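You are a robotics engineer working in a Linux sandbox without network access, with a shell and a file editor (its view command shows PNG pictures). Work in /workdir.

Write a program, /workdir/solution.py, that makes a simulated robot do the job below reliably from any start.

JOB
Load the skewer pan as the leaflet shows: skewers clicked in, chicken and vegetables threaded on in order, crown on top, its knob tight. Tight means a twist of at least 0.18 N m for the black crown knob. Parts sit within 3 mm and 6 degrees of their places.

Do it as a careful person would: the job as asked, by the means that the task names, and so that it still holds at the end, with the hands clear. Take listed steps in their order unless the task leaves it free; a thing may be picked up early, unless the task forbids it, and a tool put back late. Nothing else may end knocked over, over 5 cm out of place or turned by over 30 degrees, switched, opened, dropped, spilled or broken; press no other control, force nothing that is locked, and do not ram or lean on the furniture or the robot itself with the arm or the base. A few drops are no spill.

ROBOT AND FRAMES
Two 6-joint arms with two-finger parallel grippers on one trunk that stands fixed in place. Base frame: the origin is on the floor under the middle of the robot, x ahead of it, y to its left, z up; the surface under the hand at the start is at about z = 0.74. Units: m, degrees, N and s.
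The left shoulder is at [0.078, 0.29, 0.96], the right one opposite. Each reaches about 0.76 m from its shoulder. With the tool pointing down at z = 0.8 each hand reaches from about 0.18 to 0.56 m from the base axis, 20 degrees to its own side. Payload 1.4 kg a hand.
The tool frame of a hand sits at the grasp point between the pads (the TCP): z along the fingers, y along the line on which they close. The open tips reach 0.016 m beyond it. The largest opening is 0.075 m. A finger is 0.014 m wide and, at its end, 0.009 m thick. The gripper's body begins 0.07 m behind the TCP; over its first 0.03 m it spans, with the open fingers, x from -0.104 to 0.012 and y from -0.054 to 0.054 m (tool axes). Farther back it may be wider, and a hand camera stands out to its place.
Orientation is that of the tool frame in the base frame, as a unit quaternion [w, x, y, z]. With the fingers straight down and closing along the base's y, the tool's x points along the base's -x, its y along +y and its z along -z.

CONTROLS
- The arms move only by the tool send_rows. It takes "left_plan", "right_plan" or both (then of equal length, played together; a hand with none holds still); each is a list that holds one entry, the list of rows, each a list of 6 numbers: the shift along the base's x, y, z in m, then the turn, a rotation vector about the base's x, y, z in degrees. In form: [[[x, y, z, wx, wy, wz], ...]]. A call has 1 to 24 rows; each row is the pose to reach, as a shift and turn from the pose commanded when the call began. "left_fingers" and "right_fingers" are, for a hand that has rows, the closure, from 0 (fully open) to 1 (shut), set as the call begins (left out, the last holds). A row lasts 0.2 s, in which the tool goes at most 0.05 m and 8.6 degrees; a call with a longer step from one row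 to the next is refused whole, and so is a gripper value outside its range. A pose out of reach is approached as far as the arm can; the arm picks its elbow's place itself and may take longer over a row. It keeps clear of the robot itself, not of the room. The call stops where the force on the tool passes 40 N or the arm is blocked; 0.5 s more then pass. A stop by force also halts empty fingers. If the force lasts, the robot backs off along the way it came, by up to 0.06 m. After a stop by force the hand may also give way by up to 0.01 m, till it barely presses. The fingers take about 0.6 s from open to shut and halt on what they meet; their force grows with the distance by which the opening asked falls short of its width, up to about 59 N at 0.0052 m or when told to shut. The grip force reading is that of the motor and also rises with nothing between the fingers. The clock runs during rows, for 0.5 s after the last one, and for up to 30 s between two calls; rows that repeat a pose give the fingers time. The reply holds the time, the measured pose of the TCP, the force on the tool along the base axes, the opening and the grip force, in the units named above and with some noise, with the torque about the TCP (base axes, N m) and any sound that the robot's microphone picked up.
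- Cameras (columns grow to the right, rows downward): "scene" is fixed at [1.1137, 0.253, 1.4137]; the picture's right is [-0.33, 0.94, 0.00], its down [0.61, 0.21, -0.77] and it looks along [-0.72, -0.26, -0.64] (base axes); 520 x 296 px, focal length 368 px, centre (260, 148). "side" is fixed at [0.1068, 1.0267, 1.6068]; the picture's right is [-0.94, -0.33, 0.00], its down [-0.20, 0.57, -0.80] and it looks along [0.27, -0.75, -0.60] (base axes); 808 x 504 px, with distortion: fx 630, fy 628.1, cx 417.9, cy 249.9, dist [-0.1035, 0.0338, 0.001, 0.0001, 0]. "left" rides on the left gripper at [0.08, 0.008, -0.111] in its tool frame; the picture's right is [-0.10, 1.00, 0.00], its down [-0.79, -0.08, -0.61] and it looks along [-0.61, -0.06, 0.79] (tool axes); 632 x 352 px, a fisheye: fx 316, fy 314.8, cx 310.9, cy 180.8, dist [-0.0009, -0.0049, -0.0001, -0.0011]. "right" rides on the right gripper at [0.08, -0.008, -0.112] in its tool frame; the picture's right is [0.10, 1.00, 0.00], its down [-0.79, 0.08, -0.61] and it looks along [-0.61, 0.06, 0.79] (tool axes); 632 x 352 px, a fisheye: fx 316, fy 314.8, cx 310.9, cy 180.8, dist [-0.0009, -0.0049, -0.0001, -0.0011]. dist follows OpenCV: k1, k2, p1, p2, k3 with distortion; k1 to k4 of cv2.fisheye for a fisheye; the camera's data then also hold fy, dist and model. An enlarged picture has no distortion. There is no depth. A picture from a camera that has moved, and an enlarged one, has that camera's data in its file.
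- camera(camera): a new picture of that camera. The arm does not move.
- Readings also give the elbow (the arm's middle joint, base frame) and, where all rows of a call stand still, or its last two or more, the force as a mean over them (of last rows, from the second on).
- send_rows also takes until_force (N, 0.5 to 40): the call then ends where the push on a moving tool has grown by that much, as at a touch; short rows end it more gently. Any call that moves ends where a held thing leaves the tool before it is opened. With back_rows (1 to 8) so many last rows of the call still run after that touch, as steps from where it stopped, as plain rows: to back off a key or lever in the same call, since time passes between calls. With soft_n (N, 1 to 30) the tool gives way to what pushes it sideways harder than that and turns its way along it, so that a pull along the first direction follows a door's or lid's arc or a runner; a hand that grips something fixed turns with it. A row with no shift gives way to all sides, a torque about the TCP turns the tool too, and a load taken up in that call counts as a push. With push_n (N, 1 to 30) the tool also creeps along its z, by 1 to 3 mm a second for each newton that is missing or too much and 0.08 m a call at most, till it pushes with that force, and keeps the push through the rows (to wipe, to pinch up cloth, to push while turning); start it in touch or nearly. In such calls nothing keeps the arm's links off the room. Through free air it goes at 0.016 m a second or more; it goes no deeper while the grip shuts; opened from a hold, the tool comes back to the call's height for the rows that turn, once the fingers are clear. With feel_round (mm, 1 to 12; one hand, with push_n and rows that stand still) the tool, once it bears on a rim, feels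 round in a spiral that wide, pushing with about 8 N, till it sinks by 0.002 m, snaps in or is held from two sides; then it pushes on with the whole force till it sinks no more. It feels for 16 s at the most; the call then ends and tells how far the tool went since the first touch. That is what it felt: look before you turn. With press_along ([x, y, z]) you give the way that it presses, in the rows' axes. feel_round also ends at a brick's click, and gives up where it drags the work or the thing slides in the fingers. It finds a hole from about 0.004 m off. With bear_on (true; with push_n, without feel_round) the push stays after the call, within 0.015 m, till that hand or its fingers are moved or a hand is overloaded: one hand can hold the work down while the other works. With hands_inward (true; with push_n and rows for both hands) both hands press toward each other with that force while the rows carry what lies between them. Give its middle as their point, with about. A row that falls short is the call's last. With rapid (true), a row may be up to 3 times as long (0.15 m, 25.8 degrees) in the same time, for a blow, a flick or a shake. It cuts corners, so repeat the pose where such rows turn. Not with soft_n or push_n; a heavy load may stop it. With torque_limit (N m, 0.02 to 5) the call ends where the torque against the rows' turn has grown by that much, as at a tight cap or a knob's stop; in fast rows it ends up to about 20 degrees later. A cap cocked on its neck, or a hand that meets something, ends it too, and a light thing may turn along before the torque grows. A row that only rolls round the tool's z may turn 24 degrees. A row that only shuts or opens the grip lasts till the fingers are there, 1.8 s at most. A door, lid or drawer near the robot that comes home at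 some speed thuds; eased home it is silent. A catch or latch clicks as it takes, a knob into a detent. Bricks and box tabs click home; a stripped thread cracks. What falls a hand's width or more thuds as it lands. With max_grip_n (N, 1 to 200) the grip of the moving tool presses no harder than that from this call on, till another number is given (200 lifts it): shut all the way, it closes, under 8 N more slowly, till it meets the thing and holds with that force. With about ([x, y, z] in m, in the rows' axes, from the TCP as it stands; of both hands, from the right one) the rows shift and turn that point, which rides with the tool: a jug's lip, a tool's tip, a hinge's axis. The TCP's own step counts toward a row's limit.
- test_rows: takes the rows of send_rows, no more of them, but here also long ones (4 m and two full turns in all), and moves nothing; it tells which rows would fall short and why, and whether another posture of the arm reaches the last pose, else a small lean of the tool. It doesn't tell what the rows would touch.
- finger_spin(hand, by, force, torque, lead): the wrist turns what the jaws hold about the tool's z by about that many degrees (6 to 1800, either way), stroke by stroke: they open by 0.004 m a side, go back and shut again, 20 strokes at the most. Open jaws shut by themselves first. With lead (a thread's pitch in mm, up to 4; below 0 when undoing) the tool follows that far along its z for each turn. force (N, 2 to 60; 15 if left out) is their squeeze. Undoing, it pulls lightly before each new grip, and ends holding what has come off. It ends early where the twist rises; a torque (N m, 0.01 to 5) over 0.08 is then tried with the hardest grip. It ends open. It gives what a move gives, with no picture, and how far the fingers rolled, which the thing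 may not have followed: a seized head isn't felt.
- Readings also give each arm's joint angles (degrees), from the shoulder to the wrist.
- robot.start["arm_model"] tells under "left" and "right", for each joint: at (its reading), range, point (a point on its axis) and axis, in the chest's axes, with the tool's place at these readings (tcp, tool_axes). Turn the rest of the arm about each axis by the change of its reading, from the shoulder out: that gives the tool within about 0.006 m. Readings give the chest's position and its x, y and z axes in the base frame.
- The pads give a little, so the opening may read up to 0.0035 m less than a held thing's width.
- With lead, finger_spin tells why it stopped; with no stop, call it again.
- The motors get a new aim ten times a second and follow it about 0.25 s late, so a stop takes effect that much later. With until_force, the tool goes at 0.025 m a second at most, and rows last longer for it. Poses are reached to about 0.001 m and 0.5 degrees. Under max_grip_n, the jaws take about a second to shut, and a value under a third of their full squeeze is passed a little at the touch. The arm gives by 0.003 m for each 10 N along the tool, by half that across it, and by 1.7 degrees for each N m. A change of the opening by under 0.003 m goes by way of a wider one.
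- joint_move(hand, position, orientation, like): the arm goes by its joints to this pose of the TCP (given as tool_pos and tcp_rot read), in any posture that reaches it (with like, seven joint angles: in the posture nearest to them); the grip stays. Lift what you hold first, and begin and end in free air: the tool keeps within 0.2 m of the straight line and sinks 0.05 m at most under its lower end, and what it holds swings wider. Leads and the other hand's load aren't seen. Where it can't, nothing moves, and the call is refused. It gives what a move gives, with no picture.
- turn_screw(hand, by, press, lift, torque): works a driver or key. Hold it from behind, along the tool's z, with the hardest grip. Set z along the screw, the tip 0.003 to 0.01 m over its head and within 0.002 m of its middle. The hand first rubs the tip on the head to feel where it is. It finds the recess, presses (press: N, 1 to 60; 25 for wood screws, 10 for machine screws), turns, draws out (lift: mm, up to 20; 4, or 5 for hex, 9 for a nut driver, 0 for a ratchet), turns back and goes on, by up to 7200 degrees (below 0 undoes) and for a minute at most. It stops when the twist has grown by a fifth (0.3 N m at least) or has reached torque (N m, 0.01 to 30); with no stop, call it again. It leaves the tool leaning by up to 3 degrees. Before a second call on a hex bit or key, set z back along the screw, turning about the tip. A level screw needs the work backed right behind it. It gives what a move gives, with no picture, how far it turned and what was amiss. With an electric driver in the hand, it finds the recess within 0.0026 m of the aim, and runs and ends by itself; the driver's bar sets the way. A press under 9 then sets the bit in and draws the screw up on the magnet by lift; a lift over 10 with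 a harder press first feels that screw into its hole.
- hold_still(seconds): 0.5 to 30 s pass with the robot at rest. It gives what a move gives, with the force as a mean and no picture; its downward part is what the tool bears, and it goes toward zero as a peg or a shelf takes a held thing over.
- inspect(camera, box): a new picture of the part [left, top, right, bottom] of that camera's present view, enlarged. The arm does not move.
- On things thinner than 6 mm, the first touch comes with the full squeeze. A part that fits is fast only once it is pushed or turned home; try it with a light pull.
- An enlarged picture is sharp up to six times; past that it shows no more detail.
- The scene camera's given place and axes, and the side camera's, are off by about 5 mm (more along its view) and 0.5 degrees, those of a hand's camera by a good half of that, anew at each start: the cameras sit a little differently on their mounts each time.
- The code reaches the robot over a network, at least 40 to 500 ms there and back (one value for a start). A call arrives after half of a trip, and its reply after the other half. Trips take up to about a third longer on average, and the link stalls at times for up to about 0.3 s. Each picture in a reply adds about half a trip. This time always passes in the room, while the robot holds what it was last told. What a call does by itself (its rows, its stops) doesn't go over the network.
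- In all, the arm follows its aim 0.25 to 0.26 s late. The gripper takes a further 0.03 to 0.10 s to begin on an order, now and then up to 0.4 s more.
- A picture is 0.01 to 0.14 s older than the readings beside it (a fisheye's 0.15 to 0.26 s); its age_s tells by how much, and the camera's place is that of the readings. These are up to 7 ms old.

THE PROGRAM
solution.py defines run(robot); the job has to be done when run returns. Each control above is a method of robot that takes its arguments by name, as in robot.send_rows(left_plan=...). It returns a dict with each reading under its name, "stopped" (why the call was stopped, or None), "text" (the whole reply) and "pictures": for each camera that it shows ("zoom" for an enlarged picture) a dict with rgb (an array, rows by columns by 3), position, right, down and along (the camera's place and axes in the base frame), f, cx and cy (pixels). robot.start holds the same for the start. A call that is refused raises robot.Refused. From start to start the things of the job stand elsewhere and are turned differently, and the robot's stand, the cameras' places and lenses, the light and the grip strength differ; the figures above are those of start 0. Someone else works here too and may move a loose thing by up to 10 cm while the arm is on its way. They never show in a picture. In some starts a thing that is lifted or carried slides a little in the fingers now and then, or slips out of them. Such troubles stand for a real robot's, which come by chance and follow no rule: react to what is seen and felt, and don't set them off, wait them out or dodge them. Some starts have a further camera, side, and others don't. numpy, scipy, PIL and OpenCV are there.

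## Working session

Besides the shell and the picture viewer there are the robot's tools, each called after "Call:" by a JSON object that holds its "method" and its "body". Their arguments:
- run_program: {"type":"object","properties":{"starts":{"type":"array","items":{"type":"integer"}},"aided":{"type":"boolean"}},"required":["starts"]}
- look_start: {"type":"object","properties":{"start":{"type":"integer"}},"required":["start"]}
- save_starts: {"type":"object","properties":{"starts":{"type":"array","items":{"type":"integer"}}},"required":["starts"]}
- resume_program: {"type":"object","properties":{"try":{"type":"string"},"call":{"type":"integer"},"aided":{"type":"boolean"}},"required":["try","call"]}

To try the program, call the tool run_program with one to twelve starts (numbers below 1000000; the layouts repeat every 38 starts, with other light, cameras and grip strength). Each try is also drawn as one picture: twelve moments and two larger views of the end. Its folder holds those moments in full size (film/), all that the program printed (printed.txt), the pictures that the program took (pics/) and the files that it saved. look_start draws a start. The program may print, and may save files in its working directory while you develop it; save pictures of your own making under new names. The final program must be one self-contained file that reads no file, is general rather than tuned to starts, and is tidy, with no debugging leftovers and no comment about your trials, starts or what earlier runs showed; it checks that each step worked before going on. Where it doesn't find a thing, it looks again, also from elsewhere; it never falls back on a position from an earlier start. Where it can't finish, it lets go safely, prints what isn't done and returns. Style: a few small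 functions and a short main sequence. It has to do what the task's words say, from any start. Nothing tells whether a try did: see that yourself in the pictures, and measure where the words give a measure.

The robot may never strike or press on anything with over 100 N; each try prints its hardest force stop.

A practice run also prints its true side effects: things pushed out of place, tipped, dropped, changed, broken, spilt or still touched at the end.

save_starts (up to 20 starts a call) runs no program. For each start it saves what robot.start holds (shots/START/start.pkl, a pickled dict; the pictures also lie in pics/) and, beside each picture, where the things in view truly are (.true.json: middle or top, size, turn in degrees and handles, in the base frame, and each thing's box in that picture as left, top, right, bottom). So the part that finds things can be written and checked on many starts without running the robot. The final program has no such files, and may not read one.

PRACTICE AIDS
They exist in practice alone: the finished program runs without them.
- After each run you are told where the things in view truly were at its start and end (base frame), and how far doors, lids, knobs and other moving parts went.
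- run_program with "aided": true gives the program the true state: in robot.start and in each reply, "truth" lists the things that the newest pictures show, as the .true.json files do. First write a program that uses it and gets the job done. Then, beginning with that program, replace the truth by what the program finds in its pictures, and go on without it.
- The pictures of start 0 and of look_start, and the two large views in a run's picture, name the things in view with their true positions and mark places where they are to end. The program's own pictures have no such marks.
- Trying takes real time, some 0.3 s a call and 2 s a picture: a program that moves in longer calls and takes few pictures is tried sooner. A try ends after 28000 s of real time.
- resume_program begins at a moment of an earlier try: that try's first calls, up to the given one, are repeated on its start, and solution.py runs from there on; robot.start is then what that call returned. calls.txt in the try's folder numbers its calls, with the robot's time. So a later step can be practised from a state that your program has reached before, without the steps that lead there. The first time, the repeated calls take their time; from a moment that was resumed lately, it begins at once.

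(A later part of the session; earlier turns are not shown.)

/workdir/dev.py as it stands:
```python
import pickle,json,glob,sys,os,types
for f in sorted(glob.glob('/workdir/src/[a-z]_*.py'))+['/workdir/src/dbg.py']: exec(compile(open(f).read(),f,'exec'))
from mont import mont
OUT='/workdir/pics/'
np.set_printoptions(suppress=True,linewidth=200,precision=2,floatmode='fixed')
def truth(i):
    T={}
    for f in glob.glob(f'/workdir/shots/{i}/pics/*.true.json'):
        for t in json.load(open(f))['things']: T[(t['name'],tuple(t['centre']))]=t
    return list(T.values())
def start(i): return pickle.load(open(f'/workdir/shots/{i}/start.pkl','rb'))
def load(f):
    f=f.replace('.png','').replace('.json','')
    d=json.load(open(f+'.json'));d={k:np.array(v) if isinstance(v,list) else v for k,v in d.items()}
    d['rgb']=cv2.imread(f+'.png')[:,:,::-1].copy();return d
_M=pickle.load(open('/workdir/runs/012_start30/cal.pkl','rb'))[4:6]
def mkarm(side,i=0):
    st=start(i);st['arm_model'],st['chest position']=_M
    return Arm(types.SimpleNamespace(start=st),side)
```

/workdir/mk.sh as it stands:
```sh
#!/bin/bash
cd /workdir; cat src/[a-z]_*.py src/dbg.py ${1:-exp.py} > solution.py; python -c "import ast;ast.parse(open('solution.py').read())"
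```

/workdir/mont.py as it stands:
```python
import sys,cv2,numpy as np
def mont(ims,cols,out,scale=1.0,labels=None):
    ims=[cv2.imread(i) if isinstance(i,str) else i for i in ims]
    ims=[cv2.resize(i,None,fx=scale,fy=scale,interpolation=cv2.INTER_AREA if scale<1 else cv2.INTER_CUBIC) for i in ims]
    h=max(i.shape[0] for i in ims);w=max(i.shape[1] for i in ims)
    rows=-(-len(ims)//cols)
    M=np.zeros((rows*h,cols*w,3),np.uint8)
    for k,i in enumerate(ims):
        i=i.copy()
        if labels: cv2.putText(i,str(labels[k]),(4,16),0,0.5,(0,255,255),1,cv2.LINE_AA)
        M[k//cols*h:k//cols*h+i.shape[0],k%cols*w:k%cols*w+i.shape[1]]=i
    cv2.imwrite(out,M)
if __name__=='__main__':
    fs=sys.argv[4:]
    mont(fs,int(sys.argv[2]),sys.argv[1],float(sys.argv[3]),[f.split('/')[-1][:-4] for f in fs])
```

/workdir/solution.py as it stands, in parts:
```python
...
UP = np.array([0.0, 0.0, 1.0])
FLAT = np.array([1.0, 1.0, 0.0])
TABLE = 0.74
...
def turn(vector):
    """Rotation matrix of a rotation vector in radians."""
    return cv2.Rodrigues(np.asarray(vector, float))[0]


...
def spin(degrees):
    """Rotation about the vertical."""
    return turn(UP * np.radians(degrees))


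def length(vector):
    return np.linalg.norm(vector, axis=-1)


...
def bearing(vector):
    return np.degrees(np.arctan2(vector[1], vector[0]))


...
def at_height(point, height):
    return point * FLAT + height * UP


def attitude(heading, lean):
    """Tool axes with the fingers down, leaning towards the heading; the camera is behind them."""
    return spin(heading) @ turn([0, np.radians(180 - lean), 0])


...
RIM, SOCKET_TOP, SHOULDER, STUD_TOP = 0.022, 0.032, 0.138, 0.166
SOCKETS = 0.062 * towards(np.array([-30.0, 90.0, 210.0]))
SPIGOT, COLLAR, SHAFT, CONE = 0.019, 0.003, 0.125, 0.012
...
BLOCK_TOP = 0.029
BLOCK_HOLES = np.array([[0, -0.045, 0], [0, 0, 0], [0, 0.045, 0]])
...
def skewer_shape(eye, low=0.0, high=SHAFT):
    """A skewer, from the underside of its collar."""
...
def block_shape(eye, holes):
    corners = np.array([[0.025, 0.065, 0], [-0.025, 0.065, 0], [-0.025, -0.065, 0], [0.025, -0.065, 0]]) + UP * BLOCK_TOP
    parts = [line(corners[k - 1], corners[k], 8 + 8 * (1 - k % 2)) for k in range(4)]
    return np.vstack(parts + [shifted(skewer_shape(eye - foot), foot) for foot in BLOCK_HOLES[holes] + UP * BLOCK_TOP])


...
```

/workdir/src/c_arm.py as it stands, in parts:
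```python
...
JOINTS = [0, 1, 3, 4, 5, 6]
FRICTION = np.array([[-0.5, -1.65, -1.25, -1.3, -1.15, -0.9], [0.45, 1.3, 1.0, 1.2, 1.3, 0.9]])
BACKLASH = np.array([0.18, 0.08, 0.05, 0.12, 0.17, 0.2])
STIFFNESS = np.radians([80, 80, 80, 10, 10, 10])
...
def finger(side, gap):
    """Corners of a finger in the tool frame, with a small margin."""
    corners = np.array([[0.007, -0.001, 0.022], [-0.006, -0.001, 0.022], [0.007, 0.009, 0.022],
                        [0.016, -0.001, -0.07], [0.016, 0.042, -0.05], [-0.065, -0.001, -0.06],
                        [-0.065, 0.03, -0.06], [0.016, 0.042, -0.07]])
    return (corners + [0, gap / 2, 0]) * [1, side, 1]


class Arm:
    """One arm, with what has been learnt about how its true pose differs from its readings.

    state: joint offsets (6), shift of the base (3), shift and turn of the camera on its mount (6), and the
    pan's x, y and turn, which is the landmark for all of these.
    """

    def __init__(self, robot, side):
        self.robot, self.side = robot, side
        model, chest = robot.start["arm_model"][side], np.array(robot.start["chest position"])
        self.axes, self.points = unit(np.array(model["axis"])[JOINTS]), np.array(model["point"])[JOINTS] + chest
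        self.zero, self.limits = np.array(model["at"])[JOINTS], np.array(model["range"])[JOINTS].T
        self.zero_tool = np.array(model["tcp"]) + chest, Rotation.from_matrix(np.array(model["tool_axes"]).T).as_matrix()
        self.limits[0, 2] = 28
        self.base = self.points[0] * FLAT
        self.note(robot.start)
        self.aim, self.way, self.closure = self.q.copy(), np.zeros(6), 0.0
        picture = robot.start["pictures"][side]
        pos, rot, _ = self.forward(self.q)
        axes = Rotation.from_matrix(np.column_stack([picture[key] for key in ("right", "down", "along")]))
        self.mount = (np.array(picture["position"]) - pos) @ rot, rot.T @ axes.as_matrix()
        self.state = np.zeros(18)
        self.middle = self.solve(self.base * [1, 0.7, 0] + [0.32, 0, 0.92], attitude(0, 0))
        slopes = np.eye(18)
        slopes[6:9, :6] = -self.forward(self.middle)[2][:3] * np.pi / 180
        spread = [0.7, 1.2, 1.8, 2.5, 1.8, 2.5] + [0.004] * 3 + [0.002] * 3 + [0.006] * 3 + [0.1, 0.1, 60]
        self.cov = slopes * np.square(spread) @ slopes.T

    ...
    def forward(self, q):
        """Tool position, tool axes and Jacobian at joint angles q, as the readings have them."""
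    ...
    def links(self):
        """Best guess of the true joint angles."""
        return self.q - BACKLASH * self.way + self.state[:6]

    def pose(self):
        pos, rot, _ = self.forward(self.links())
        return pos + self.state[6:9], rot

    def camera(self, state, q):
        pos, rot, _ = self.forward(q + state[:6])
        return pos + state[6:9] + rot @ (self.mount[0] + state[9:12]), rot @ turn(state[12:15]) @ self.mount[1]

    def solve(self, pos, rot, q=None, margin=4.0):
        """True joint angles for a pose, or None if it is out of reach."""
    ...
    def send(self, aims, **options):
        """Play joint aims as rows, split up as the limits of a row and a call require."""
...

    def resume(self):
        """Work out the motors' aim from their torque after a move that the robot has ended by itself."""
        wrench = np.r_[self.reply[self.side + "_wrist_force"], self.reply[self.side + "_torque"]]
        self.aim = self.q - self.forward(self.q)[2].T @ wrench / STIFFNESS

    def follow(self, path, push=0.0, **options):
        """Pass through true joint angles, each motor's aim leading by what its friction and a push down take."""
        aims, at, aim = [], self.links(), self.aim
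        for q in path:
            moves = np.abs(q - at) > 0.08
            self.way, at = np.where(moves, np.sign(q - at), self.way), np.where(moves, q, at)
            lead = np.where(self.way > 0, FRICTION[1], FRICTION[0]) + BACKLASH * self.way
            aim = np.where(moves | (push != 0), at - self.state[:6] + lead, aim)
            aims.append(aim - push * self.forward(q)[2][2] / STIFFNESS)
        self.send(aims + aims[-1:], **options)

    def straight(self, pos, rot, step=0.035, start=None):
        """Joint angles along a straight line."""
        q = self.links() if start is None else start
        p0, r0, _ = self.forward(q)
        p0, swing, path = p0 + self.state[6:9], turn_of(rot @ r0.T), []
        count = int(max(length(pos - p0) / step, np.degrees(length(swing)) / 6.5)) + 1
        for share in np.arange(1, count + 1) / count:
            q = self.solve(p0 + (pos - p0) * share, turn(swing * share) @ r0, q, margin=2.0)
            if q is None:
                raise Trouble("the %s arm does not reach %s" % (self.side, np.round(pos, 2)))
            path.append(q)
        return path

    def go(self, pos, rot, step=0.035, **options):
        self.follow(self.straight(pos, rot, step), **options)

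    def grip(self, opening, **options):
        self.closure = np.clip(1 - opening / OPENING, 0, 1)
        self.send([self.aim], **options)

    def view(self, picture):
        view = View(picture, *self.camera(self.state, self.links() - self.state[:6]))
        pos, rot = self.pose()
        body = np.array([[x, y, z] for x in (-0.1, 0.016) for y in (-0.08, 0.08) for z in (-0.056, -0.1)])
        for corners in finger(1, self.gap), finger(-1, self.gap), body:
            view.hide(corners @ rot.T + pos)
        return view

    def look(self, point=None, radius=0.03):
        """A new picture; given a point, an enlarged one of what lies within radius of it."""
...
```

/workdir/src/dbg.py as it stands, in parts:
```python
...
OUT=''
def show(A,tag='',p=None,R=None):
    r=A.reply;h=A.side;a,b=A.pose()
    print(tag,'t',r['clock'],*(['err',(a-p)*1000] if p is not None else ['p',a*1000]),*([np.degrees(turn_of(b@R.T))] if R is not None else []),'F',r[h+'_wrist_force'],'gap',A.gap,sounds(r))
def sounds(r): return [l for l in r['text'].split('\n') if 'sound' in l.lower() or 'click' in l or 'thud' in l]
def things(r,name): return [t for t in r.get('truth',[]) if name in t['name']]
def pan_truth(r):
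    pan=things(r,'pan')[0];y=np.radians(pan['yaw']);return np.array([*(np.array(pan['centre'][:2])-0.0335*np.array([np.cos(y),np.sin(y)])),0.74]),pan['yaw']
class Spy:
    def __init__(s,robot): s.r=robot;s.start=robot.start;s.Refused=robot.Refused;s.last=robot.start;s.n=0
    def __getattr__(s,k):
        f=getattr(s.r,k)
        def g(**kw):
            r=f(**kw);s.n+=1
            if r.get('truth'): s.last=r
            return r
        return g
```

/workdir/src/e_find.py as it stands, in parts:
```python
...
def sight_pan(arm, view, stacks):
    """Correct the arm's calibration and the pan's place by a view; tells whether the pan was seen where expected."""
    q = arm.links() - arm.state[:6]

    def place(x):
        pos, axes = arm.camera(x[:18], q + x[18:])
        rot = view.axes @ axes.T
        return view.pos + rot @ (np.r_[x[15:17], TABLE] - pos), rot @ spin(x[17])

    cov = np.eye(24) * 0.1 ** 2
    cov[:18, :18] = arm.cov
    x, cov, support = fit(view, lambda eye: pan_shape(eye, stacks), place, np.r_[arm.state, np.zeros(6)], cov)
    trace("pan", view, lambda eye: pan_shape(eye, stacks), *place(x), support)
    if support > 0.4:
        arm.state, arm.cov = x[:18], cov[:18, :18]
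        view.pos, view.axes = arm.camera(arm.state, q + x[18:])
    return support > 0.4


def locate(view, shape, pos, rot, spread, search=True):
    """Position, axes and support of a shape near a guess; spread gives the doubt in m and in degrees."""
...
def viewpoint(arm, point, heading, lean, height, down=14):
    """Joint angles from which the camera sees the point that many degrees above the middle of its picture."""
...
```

```bash
cd /workdir
python - <<'EOF'
s=open('src/c_arm.py').read()
s=s.replace("FRICTION = np.array([[-0.5, -1.65, -1.25, -1.3, -1.15, -0.9], [0.45, 1.3, 1.0, 1.2, 1.3, 0.9]])\n","FRICTION = np.array([0.38, 1.35, 1.05, 1.2, 1.0, 0.8])\n")
s=s.replace("        self.aim, self.way, self.closure = self.q.copy(), np.zeros(6), 0.0\n","""        self.aim, self.way, self.skew, self.closure = self.q.copy(), np.zeros(6), np.zeros(6), 0.0
        self.friction, self.doubt = FRICTION.copy(), np.ones(6)
""")
s=s.replace("return self.q - BACKLASH * self.way + self.state[:6]","return self.q - BACKLASH * self.way + self.state[:6] + self.skew")
a=s.index("    def resume(self):");b=s.index("    def straight(")
s=s[:a]+'''    def resume(self):
        """Take up control again after a move that the robot has steered or ended by itself."""
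        self.aim, self.doubt = self.q.copy(), np.full(6, 30.0)

    def lead(self, q):
        """How far each motor's aim must be ahead of its reading to keep it moving; more under a load."""
        load = 1 + np.array([0, 2.2, 0, 0, 0, 0]) * (length((self.forward(q)[0] - self.base) * FLAT) - 0.45)
        return self.friction * load * self.way

    def follow(self, path, push=0.0, free=True, **options):
        """Pass through true joint angles, pushing down with a force; a free move teaches the friction."""
        aims, at, aim, run = [], self.links(), self.aim, np.zeros(6)
        for q in path:
            moves = ((q - at) * self.way > 0.02) | (np.abs(q - at) > 0.12)
            way = np.where(moves, np.sign(q - at), self.way)
            run = run * (way == self.way) + np.abs(q - at) * moves
            self.way, at = way, np.where(moves, q, at)
            wanted = at - self.state[:6] - self.skew + BACKLASH * way + self.lead(q)
            aim = np.where(moves | (not free), wanted, aim)
            aims.append(aim - push * self.forward(q)[2][2] / STIFFNESS)
        before = self.q
        self.send(aims + aims[-1:], **options)
        if free:
            moved = (run > 0.5) & (np.abs(self.q - before) > 0.3) | (self.doubt > 5) & (run > 3)
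            miss = (self.aim - self.q - self.lead(self.q)) * moved
            gain = self.doubt / (self.doubt + 2)
            self.aim = self.aim - gain * miss
            self.friction += 0.12 * np.clip(miss * (1 - gain), -0.4, 0.4) * self.way
            self.doubt = self.doubt * (1 - gain * moved) + 0.06

    def swing(self, *stations):
        """Go through joint angles by the joints, slowing down at the end."""
        path = [self.links()]
        for q in stations:
            count = int(np.abs(q - path[-1]).max() / 6.5) + 1
            path += list(np.linspace(path[-1], q, count + 1)[1:])
        self.skew = np.zeros(6)
        self.follow(eased(path))

'''+s[b:]
s=s.replace("        self.follow(self.straight(pos, rot, step), **options)","        self.follow(eased([self.links()] + self.straight(pos, rot, step)), **options)")
s=s.replace("class Arm:",'''def eased(path):
    """The path without its first point, with a long last step drawn out."""
    shares = [0.6, 0.9] if np.abs(path[-1] - path[-2]).max() > 2.5 else []
    return path[1:-1] + [path[-2] + share * (path[-1] - path[-2]) for share in shares] + path[-1:]


class Arm:''')
s=s.replace("""    corners = np.array([[0.007, -0.001, 0.022], [-0.006, -0.001, 0.022], [0.007, 0.009, 0.022],
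                        [0.016, -0.001, -0.07], [0.016, 0.042, -0.05], [-0.065, -0.001, -0.06],
                        [-0.065, 0.03, -0.06], [0.016, 0.042, -0.07]])""","""    corners = np.array([[0.005, -0.001, 0.021], [-0.005, -0.001, 0.021], [0.005, 0.006, 0.021],
                        [0.012, -0.001, -0.07], [0.012, 0.03, -0.055], [-0.06, -0.001, -0.06],
                        [-0.06, 0.02, -0.06], [0.012, 0.03, -0.07]])""")
s=s.replace("for x in (-0.1, 0.016) for y in (-0.08, 0.08) for z in (-0.056, -0.1)","for x in (-0.06, 0.014) for y in (-0.055, 0.055) for z in (-0.064, -0.1)")
open('src/c_arm.py','w').write(s)
s=open('src/e_find.py').read()
s=s.replace("    q = arm.links() - arm.state[:6]\n","    q = arm.links() - arm.state[:6] - arm.skew\n")
s=s.replace("arm.state, arm.cov = x[:18], cov[:18, :18]\n","arm.state, arm.skew, arm.cov = x[:18], x[18:], cov[:18, :18]\n")
open('src/e_find.py','w').write(s)
s=open('src/dbg.py').read()
s=s[:s.index("class Spy:")]+'''LOG=[]
class Spy:
    n=0
    def __init__(s,robot): s.r=robot;s.start=robot.start;s.Refused=robot.Refused;s.last=robot.start;Spy.me=s
    def __getattr__(s,k):
        f=getattr(s.r,k)
        def g(**kw):
            r=f(**kw);Spy.n+=1
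            if r.get('truth'): s.last=r
            if sounds(r): print('   SOUND',Spy.n,sounds(r))
            return r
        return g
_look=Arm.look
def _look2(s,*a,**k):
    v=_look(s,*a,**k);v.n=Spy.n;LOG.append(dict(n=Spy.n,zoom=bool(a),side=s.side,pos=v.pos,axes=v.axes,tool=s.pose(),gap=s.gap,q=s.links(),state=s.state.copy(),cov=s.cov.copy(),truth=Spy.me.last.get('truth')))
    pickle.dump(LOG,open(OUT+'views.pkl','wb'));return v
Arm.look=_look2
'''
open('src/dbg.py','w').write(s)
EOF
cat > exp.py <<'EOF'
def calib(A,robot,stacks=(-1,-1,-1)):
    robot.camera(camera='scene');c,yaw=pan_truth(robot.last)
    A.state[15:]=[*c[:2],yaw];A.cov[15:,15:]=np.diag([.01,.01,3])**2
    rad=bearing(c-A.base)
    for h,l,z in ((0,10,1.0),(-45,0,.97),(-15,30,1.0),(45,0,.97),(15,20,1.08)):
        q=viewpoint(A,c+UP*.03,rad+h,l,z)
        if q is None: print('no view',h,l,z);continue
        A.swing(q);v=A.look();ok=sight_pan(A,v,stacks)
        A.look(c+UP*.06,.11)
    print(ok,A.state[:6],A.state[6:12]*1000,np.degrees(A.state[12:15]),(A.state[15:17]-pan_truth(robot.last)[0][:2])*1000,A.state[17]-yaw)
def raised(A,pos,rot,z):
    for more in range(0,45,3):
        q=A.solve(at_height(pos,z),rot@turn([0,-np.radians(more),0]),A.middle)
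        if q is not None: return q
def held(A,shape,H,point,radius):
    p,r=A.pose();v=A.look(point,radius)
    f,fr,sup=locate(v,shape,p+r@H[0],r@H[1],[.002,.002,.002,2,2,.1])
    return v,((f-p)@r,r.T@fr)
def run(robot):
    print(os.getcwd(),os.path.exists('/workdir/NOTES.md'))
    robot=Spy(robot)
    A=Arm(robot,'right');L=Arm(robot,'left')
    L.swing(L.solve(np.array([.25,.45,1.0]),attitude(30,0)))
    calib(A,robot);stacks=[-1,-1,-1]
    sk=things(robot.start,'skewer')[1:];a,b=[np.array(t['centre']) for t in sk[:2]]
    bp=at_height(b,TABLE);br=spin(bearing(a-b)-90)
    for h in (25,-20):
        A.swing(viewpoint(A,bp+UP*.04,bearing(bp-A.base)+h,0,.96,down=8))
        v=A.look(bp+UP*.04,.08);bp,br,sup=locate(v,lambda e:block_shape(e,[0,1,2]),bp,br,[.003,.003,.002,.3,.3,2])
    feet=BLOCK_HOLES@br.T+bp+UP*BLOCK_TOP
    shape=lambda e:skewer_shape(e,high=.04)
    for n in range(2):
        S=lambda:SOCKETS@spin(A.state[17]).T+np.r_[A.state[15:17],TABLE+SOCKET_TOP]
        k=np.argsort(-length((S()-A.base)*FLAT))[n];s=S()[k];foot=feet[n]
        lean=next(l for l in range(9,50,3) if A.solve(s+UP*.11,attitude(bearing(s-A.base),l),A.middle) is not None);print('lean',lean)
        R=attitude(bearing(a-b)-90,lean);g=foot+UP*(COLLAR+SHAFT-.06/np.cos(np.radians(lean)))
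        A.grip(.03)
        A.swing(raised(A,*A.pose(),.98),A.solve(g+UP*.11,R));show(A,'above',g+UP*.11,R)
        A.go(g,R,step=.025);show(A,'at',g,R)
        v=A.look(foot+UP*.01,.03);f,_,_=locate(v,shape,foot,np.eye(3),[.003,.003,.002,.3,.3,.1]);g=g+(f-foot)*FLAT;foot=f
        A.go(g,R);show(A,'at',g,R)
        A.grip(0);p,r=A.pose();H=((foot-p)@r,r.T)
        A.go(g+UP*.04,R,step=.01);show(A,'lift',g+UP*.04,R)
        R=attitude(bearing(s-A.base),lean)
        pos=lambda h:S()[k]+UP*h-R@H[0]
        A.swing(raised(A,*A.pose(),.995),raised(A,pos(.05),R,.995),A.solve(pos(.06),R));show(A,'over',pos(.06),R)
        for h in (.03,.024,.022):
            A.go(pos(h),R,step=.012);show(A,'hover',pos(h),R)
            v,H=held(A,shape,H,S()[k]+UP*.02,.045);sight_pan(A,v,stacks);show(A,'seen',pos(h),R)
            print('H',H[0]*1000,(R@H[1])[:,2]*57.3)
            tilt=np.cross((R@H[1])[:,2],UP);R=turn(tilt)@R
        for h in (.018,.012,.006,0):
            A.go(pos(h),R,step=.004,free=False);show(A,'down',pos(h),R)
        A.look(S()[k]+UP*.02,.045)
        for F in (4,8,12,16,20,25,30):
            A.follow(A.straight(pos(0),R)[-1:]*2,push=F,free=False);show(A,'push%d'%F,pos(0),R);print('    lag',A.aim-A.q,A.reply['right_torque'],'JF',A.forward(A.q)[2][2]*100)
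            if sounds(A.reply): break
        A.follow([A.links()],free=False);show(A,'rest',pos(0),R)
        v,H2=held(A,shape,H,S()[k]+UP*.02,.045);print('H',H2[0]*1000)
        for F in (-4,-8):
            A.follow(A.straight(pos(0),R)[-1:]*2,push=F,free=False);show(A,'pull%d'%F,pos(0),R)
        A.follow(A.straight(pos(0),R)[-1:],free=False);A.grip(.03);stacks[k]=0
        p,r=A.pose();A.go(p+UP*.04,R);A.swing(raised(A,*A.pose(),.98))
        robot.camera(camera='scene');print(things(robot.last,'steel'),pan_truth(robot.last),S()[k],A.friction)
EOF
./mk.sh
```

```text
(no output)
```

Call:
{"method": "run_program", "body": {"starts": [0], "aided": true}}

```text
start 0: the program crashed; ended at 82 s after 46 calls; force stops 0; side effects: sk pan is still touched; sk rod2 is still touched; picture: runs/016_start0/film.png
truly, at the start (base frame, m): skewer pan middle [0.551, -0.165, 0.821], turned -97.0 degrees; squash round middle [0.5, 0.166, 0.761], turned -84.0 degrees; chicken chunk middle [0.444, 0.419, 0.751], turned -33.0 degrees; courgette round middle [0.292, 0.334, 0.757], turned 111.0 degrees; carrot round middle [0.559, 0.088, 0.751], turned -105.0 degrees; courgette round middle [0.441, 0.076, 0.761], turned 95.0 degrees; chicken chunk middle [0.634, 0.079, 0.751], turned 67.0 degrees; courgette round middle [0.299, 0.163, 0.758], turned 1.0 degrees; squash round middle [0.385, 0.182, 0.761], turned -118.0 degrees; carrot round middle [0.511, 0.236, 0.761], turned -61.0 degrees; chicken chunk middle [0.479, 0.359, 0.761], turned -90.0 degrees; carrot round middle [0.28, 0.022, 0.751], turned 40.0 degrees; squash round middle [0.355, 0.007, 0.751], turned -80.0 degrees; three-armed crown middle [0.347, -0.294, 0.749], turned -76.0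 degrees; steel skewer middle [0.325, -0.064, 0.823], turned -72.0 degrees; steel skewer middle [0.339, -0.107, 0.823], turned -72.0 degrees
truly, at the end (base frame, m): skewer pan middle [0.551, -0.165, 0.821], turned -97.0 degrees; squash round middle [0.5, 0.166, 0.761], turned -84.0 degrees; chicken chunk middle [0.444, 0.419, 0.751], turned -33.0 degrees; courgette round middle [0.292, 0.334, 0.757], turned 111.0 degrees; carrot round middle [0.559, 0.088, 0.751], turned -105.0 degrees; courgette round middle [0.441, 0.076, 0.761], turned 95.0 degrees; chicken chunk middle [0.634, 0.079, 0.751], turned 67.0 degrees; courgette round middle [0.299, 0.163, 0.758], turned 1.0 degrees; squash round middle [0.385, 0.182, 0.761], turned -118.0 degrees; carrot round middle [0.511, 0.236, 0.761], turned -61.0 degrees; chicken chunk middle [0.479, 0.359, 0.761], turned -90.0 degrees; carrot round middle [0.28, 0.022, 0.751], turned 40.0 degrees; squash round middle [0.355, 0.007, 0.751], turned -80.0 degrees; three-armed crown middle [0.347, -0.294, 0.749], turned -76.0 degrees; steel skewer middle [0.325, -0.064, 0.823], turned -72.0 degrees; steel skewer middle [0.339, -0.107, 0.823], turned -72.0 degrees
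] [ 0.1 -0.1 -0.2] F [-11.1, -3.7, 0.0] gap 0.0045 []
  [13] locate 0.88 [ 620.7 -139.8  793.8] [ 0.2 -0.2 -1.8]
  [14] pan 0.38 [ 556.8 -130.8  740.7] [  0.1  -0.1 -97.1]
seen t 65.1 err [ 1.1 -0.6 -0.2] [ 0.1 -0.1 -0.2] F [-11.1, -3.7, 0.0] gap 0.0045 []
H [28.5  0.5 51.7] [-0.1 -0.1 57.3]
down t 67.6 err [-0.7  1.0 -1.7] [-0.2 -0.1  0.0] F [1.3, -0.2, 3.5] gap 0.0045 []
down t 69.0 err [-1.0  0.8 -2.1] [-0.2  0.3  0.1] F [0.2, 1.1, 3.1] gap 0.0045 []
down t 70.5 err [-0.6  1.3 -2.4] [-0.1  0.2  0.2] F [0.8, 1.0, 3.6] gap 0.0045 []
down t 71.8 err [-0.3  1.4  3.3] [-0.0  0.1  0.2] F [-0.1, 2.0, 5.2] gap 0.0045 []
push4 t 73.8 err [-1.2  0.4  0.8] [-0.0  0.4  0.1] F [-4.4, -0.1, 9.5] gap 0.0045 []
    lag [-0.5  3.4  2.4 -0.2 -1.0 -0.8] [-0.08, -0.07, -0.13] JF [  0.0 -55.8 -33.0  -8.0  -0.2   0.1]
push8 t 75.3 err [-1.9  0.2  0.1] [-0.0  0.5  0.1] F [11.5, 4.0, 6.7] gap 0.0045 []
    lag [-0.5  1.3  3.0  1.9 -1.1 -0.8] [-0.12, 0.08, -0.13] JF [  0.0 -55.8 -33.0  -8.0  -0.2   0.1]
push12 t 76.7 err [-2.6 -0.0 -1.4] [-0.1  0.7  0.1] F [6.3, 1.9, 9.5] gap 0.0045 []
    lag [-0.5  2.8  3.8  3.7 -1.1 -0.8] [-0.16, 0.08, -0.15] JF [  0.0 -55.7 -32.9  -8.0  -0.2   0.1]
push16 t 78.2 err [-3.0  0.1 -1.6] [-0.0  0.8  0.2] F [7.0, 3.7, 14.1] gap 0.0045 []
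    lag [-0.5  4.4  4.8  5.5 -1.0 -0.8] [-0.33, 0.31, -0.16] JF [  0.0 -55.7 -32.9  -7.9  -0.2   0.1]
push20 t 79.7 err [-5.3 -0.8 -4.5] [-0.3  1.3  0.2] F [8.6, 4.0, 18.7] gap 0.0045 []
    lag [-0.5  5.9  5.4  7.1  1.2 -0.7] [-0.22, 0.79, -0.22] JF [  0.0 -55.4 -32.6  -7.7  -0.1   0.0]
Traceback (most recent call last):
  File "solution.py", line 570, in run
    A.follow(A.straight(pos(0),R)[-1:]*2,push=F,free=False);show(A,'push%d'%F,pos(0),R);print('    lag',A.aim-A.q,A.reply['right_torque'],'JF',A.forward(A.q)[2][2]*100)
    ~~~~~~~~^^^^^^^^^^^^^^^^^^^^^^^^^^^^^^^^^^^^^^^^^^^^^^^
  File "solution.py", line 328, in follow
    self.send(aims + aims[-1:], **options)
    ~~~~~~~~~^^^^^^^^^^^^^^^^^^^^^^^^^^^^^
  File "solution.py", line 305, in send
    raise Trouble("the %s arm was stopped: %s" % (self.side, self.reply["stopped"]))
<run_path>.Trouble: the right arm was stopped: stopped in row 3 (right hand): the arm was blocked (hand on something outside); the commanded pose is now the measured one
```

```bash
cd /workdir && ls && wc -l src/*.py exp.py dev.py mk.sh && cat runs/016_start0/printed.txt | head -120
```

```text
dev.py
exp.py
exp_fr.py
k4.py
k5.py
kd.pkl
mk.sh
mont.py
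old
old_arm.py
old_vis.py
pics
runs
shots
solution.py
src
start0
   62 src/a_base.py
  130 src/b_view.py
  191 src/c_arm.py
   45 src/d_shapes.py
   42 src/dbg.py
   44 src/e_find.py
   64 exp.py
   19 dev.py
    2 mk.sh
  599 total
/workdir/runs/016_start0 True
  [1] pan 0.71 [ 557.0 -130.8  735.7] [  0.8   0.5 -97.9]
  [2] pan 0.64 [ 555.4 -132.2  739.7] [ -0.4   0.0 -97.3]
  [3] pan 0.62 [ 557.3 -134.1  738.5] [  0.2   0.3 -97.8]
  [4] pan 0.61 [ 558.1 -134.2  739.1] [ -0.2  -0.1 -97.0]
  [5] pan 0.62 [ 557.3 -130.8  739.6] [ -0.1   0.1 -96.9]
True [ 0.0 -0.1 -0.0  0.4  0.5 -0.9] [ 0.7  2.2  3.1 -2.0  0.4 -0.6] [ 0.0 -0.1 -0.0] [2.9 0.1] -0.0622025223480307
  [6] locate 0.90 [ 339.8 -105.6  744.4] [ 0.4  0.1 18.6]
  [7] locate 0.92 [ 340.5 -106.2  745.0] [ 0.1 -0.1 18.5]
lean 30
above t 43.0 err [-1.3 -0.5 -1.3] [-0.3  0.1  0.3] F [5.3, 5.2, 1.9] gap 0.0302 []
at t 45.5 err [-1.4 -1.0 -0.9] [-0.3  0.1 -0.0] F [-0.2, 1.9, 4.6] gap 0.0302 []
  [8] locate 0.93 [ 354.4 -148.7  773.2] [ 0.0  0.0 -0.0]
at t 48.6 err [-0.7 -0.6 -1.1] [-0.1  0.1 -0.1] F [-5.4, -2.7, 1.1] gap 0.0302 []
lift t 51.9 err [-2.2 -1.5 -1.5] [-0.1  0.4 -0.4] F [-0.5, 1.0, -5.9] gap 0.0045 []
over t 57.5 err [-2.3  0.1 -5.0] [-0.2  0.6  0.2] F [1.4, 0.9, 4.0] gap 0.0045 []
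hover t 59.3 err [-2.2 -1.0 -5.6] [-0.2  0.7  0.1] F [17.3, 5.8, 0.1] gap 0.0045 []
  [9] locate 0.91 [ 616.9 -140.7  796.6] [-0.0  0.4 -1.5]
  [10] pan 0.37 [ 559.1 -131.5  742.2] [  0.2  -0.2 -97.2]
seen t 59.3 err [-1.9 -1.3 -5.4] [-0.2  0.7  0.1] F [17.3, 5.8, 0.1] gap 0.0045 []
H [28.7  0.5 51.2] [-0.3 -0.2 57.3]
hover t 63.0 err [-0.6 -1.0 -0.4] [ 0.1 -0.0 -0.3] F [-10.2, -3.3, 0.1] gap 0.0045 []
  [11] locate 0.85 [ 619.1 -140.2  795.4] [ 0.1  0.0 -1.9]
  [12] pan 0.39 [ 556.8 -131.3  740.5] [  0.1  -0.1 -97.1]
seen t 63.0 err [-0.5 -1.0 -0.6] [ 0.1 -0.0 -0.3] F [-10.2, -3.3, 0.1] gap 0.0045 []
H [28.6  0.5 51.4] [ 0.1 -0.0 57.3]
hover t 65.1 err [ 0.9 -0.7 -0.0] [ 0.1 -0.1 -0.2] F [-11.1, -3.7, 0.0] gap 0.0045 []
  [13] locate 0.88 [ 620.7 -139.8  793.8] [ 0.2 -0.2 -1.8]
  [14] pan 0.38 [ 556.8 -130.8  740.7] [  0.1  -0.1 -97.1]
seen t 65.1 err [ 1.1 -0.6 -0.2] [ 0.1 -0.1 -0.2] F [-11.1, -3.7, 0.0] gap 0.0045 []
H [28.5  0.5 51.7] [-0.1 -0.1 57.3]
down t 67.6 err [-0.7  1.0 -1.7] [-0.2 -0.1  0.0] F [1.3, -0.2, 3.5] gap 0.0045 []
down t 69.0 err [-1.0  0.8 -2.1] [-0.2  0.3  0.1] F [0.2, 1.1, 3.1] gap 0.0045 []
down t 70.5 err [-0.6  1.3 -2.4] [-0.1  0.2  0.2] F [0.8, 1.0, 3.6] gap 0.0045 []
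down t 71.8 err [-0.3  1.4  3.3] [-0.0  0.1  0.2] F [-0.1, 2.0, 5.2] gap 0.0045 []
push4 t 73.8 err [-1.2  0.4  0.8] [-0.0  0.4  0.1] F [-4.4, -0.1, 9.5] gap 0.0045 []
    lag [-0.5  3.4  2.4 -0.2 -1.0 -0.8] [-0.08, -0.07, -0.13] JF [  0.0 -55.8 -33.0  -8.0  -0.2   0.1]
push8 t 75.3 err [-1.9  0.2  0.1] [-0.0  0.5  0.1] F [11.5, 4.0, 6.7] gap 0.0045 []
    lag [-0.5  1.3  3.0  1.9 -1.1 -0.8] [-0.12, 0.08, -0.13] JF [  0.0 -55.8 -33.0  -8.0  -0.2   0.1]
push12 t 76.7 err [-2.6 -0.0 -1.4] [-0.1  0.7  0.1] F [6.3, 1.9, 9.5] gap 0.0045 []
    lag [-0.5  2.8  3.8  3.7 -1.1 -0.8] [-0.16, 0.08, -0.15] JF [  0.0 -55.7 -32.9  -8.0  -0.2   0.1]
push16 t 78.2 err [-3.0  0.1 -1.6] [-0.0  0.8  0.2] F [7.0, 3.7, 14.1] gap 0.0045 []
    lag [-0.5  4.4  4.8  5.5 -1.0 -0.8] [-0.33, 0.31, -0.16] JF [  0.0 -55.7 -32.9  -7.9  -0.2   0.1]
push20 t 79.7 err [-5.3 -0.8 -4.5] [-0.3  1.3  0.2] F [8.6, 4.0, 18.7] gap 0.0045 []
    lag [-0.5  5.9  5.4  7.1  1.2 -0.7] [-0.22, 0.79, -0.22] JF [  0.0 -55.4 -32.6  -7.7  -0.1   0.0]
Traceback (most recent call last):
  File "solution.py", line 570, in run
    A.follow(A.straight(pos(0),R)[-1:]*2,push=F,free=False);show(A,'push%d'%F,pos(0),R);print('    lag',A.aim-A.q,A.reply['right_torque'],'JF',A.forward(A.q)[2][2]*100)
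    ~~~~~~~~^^^^^^^^^^^^^^^^^^^^^^^^^^^^^^^^^^^^^^^^^^^^^^^
  File "solution.py", line 328, in follow
    self.send(aims + aims[-1:], **options)
    ~~~~~~~~~^^^^^^^^^^^^^^^^^^^^^^^^^^^^^
  File "solution.py", line 305, in send
    raise Trouble("the %s arm was stopped: %s" % (self.side, self.reply["stopped"]))
<run_path>.Trouble: the right arm was stopped: stopped in row 3 (right hand): the arm was blocked (hand on something outside); the commanded pose is now the measured one
```

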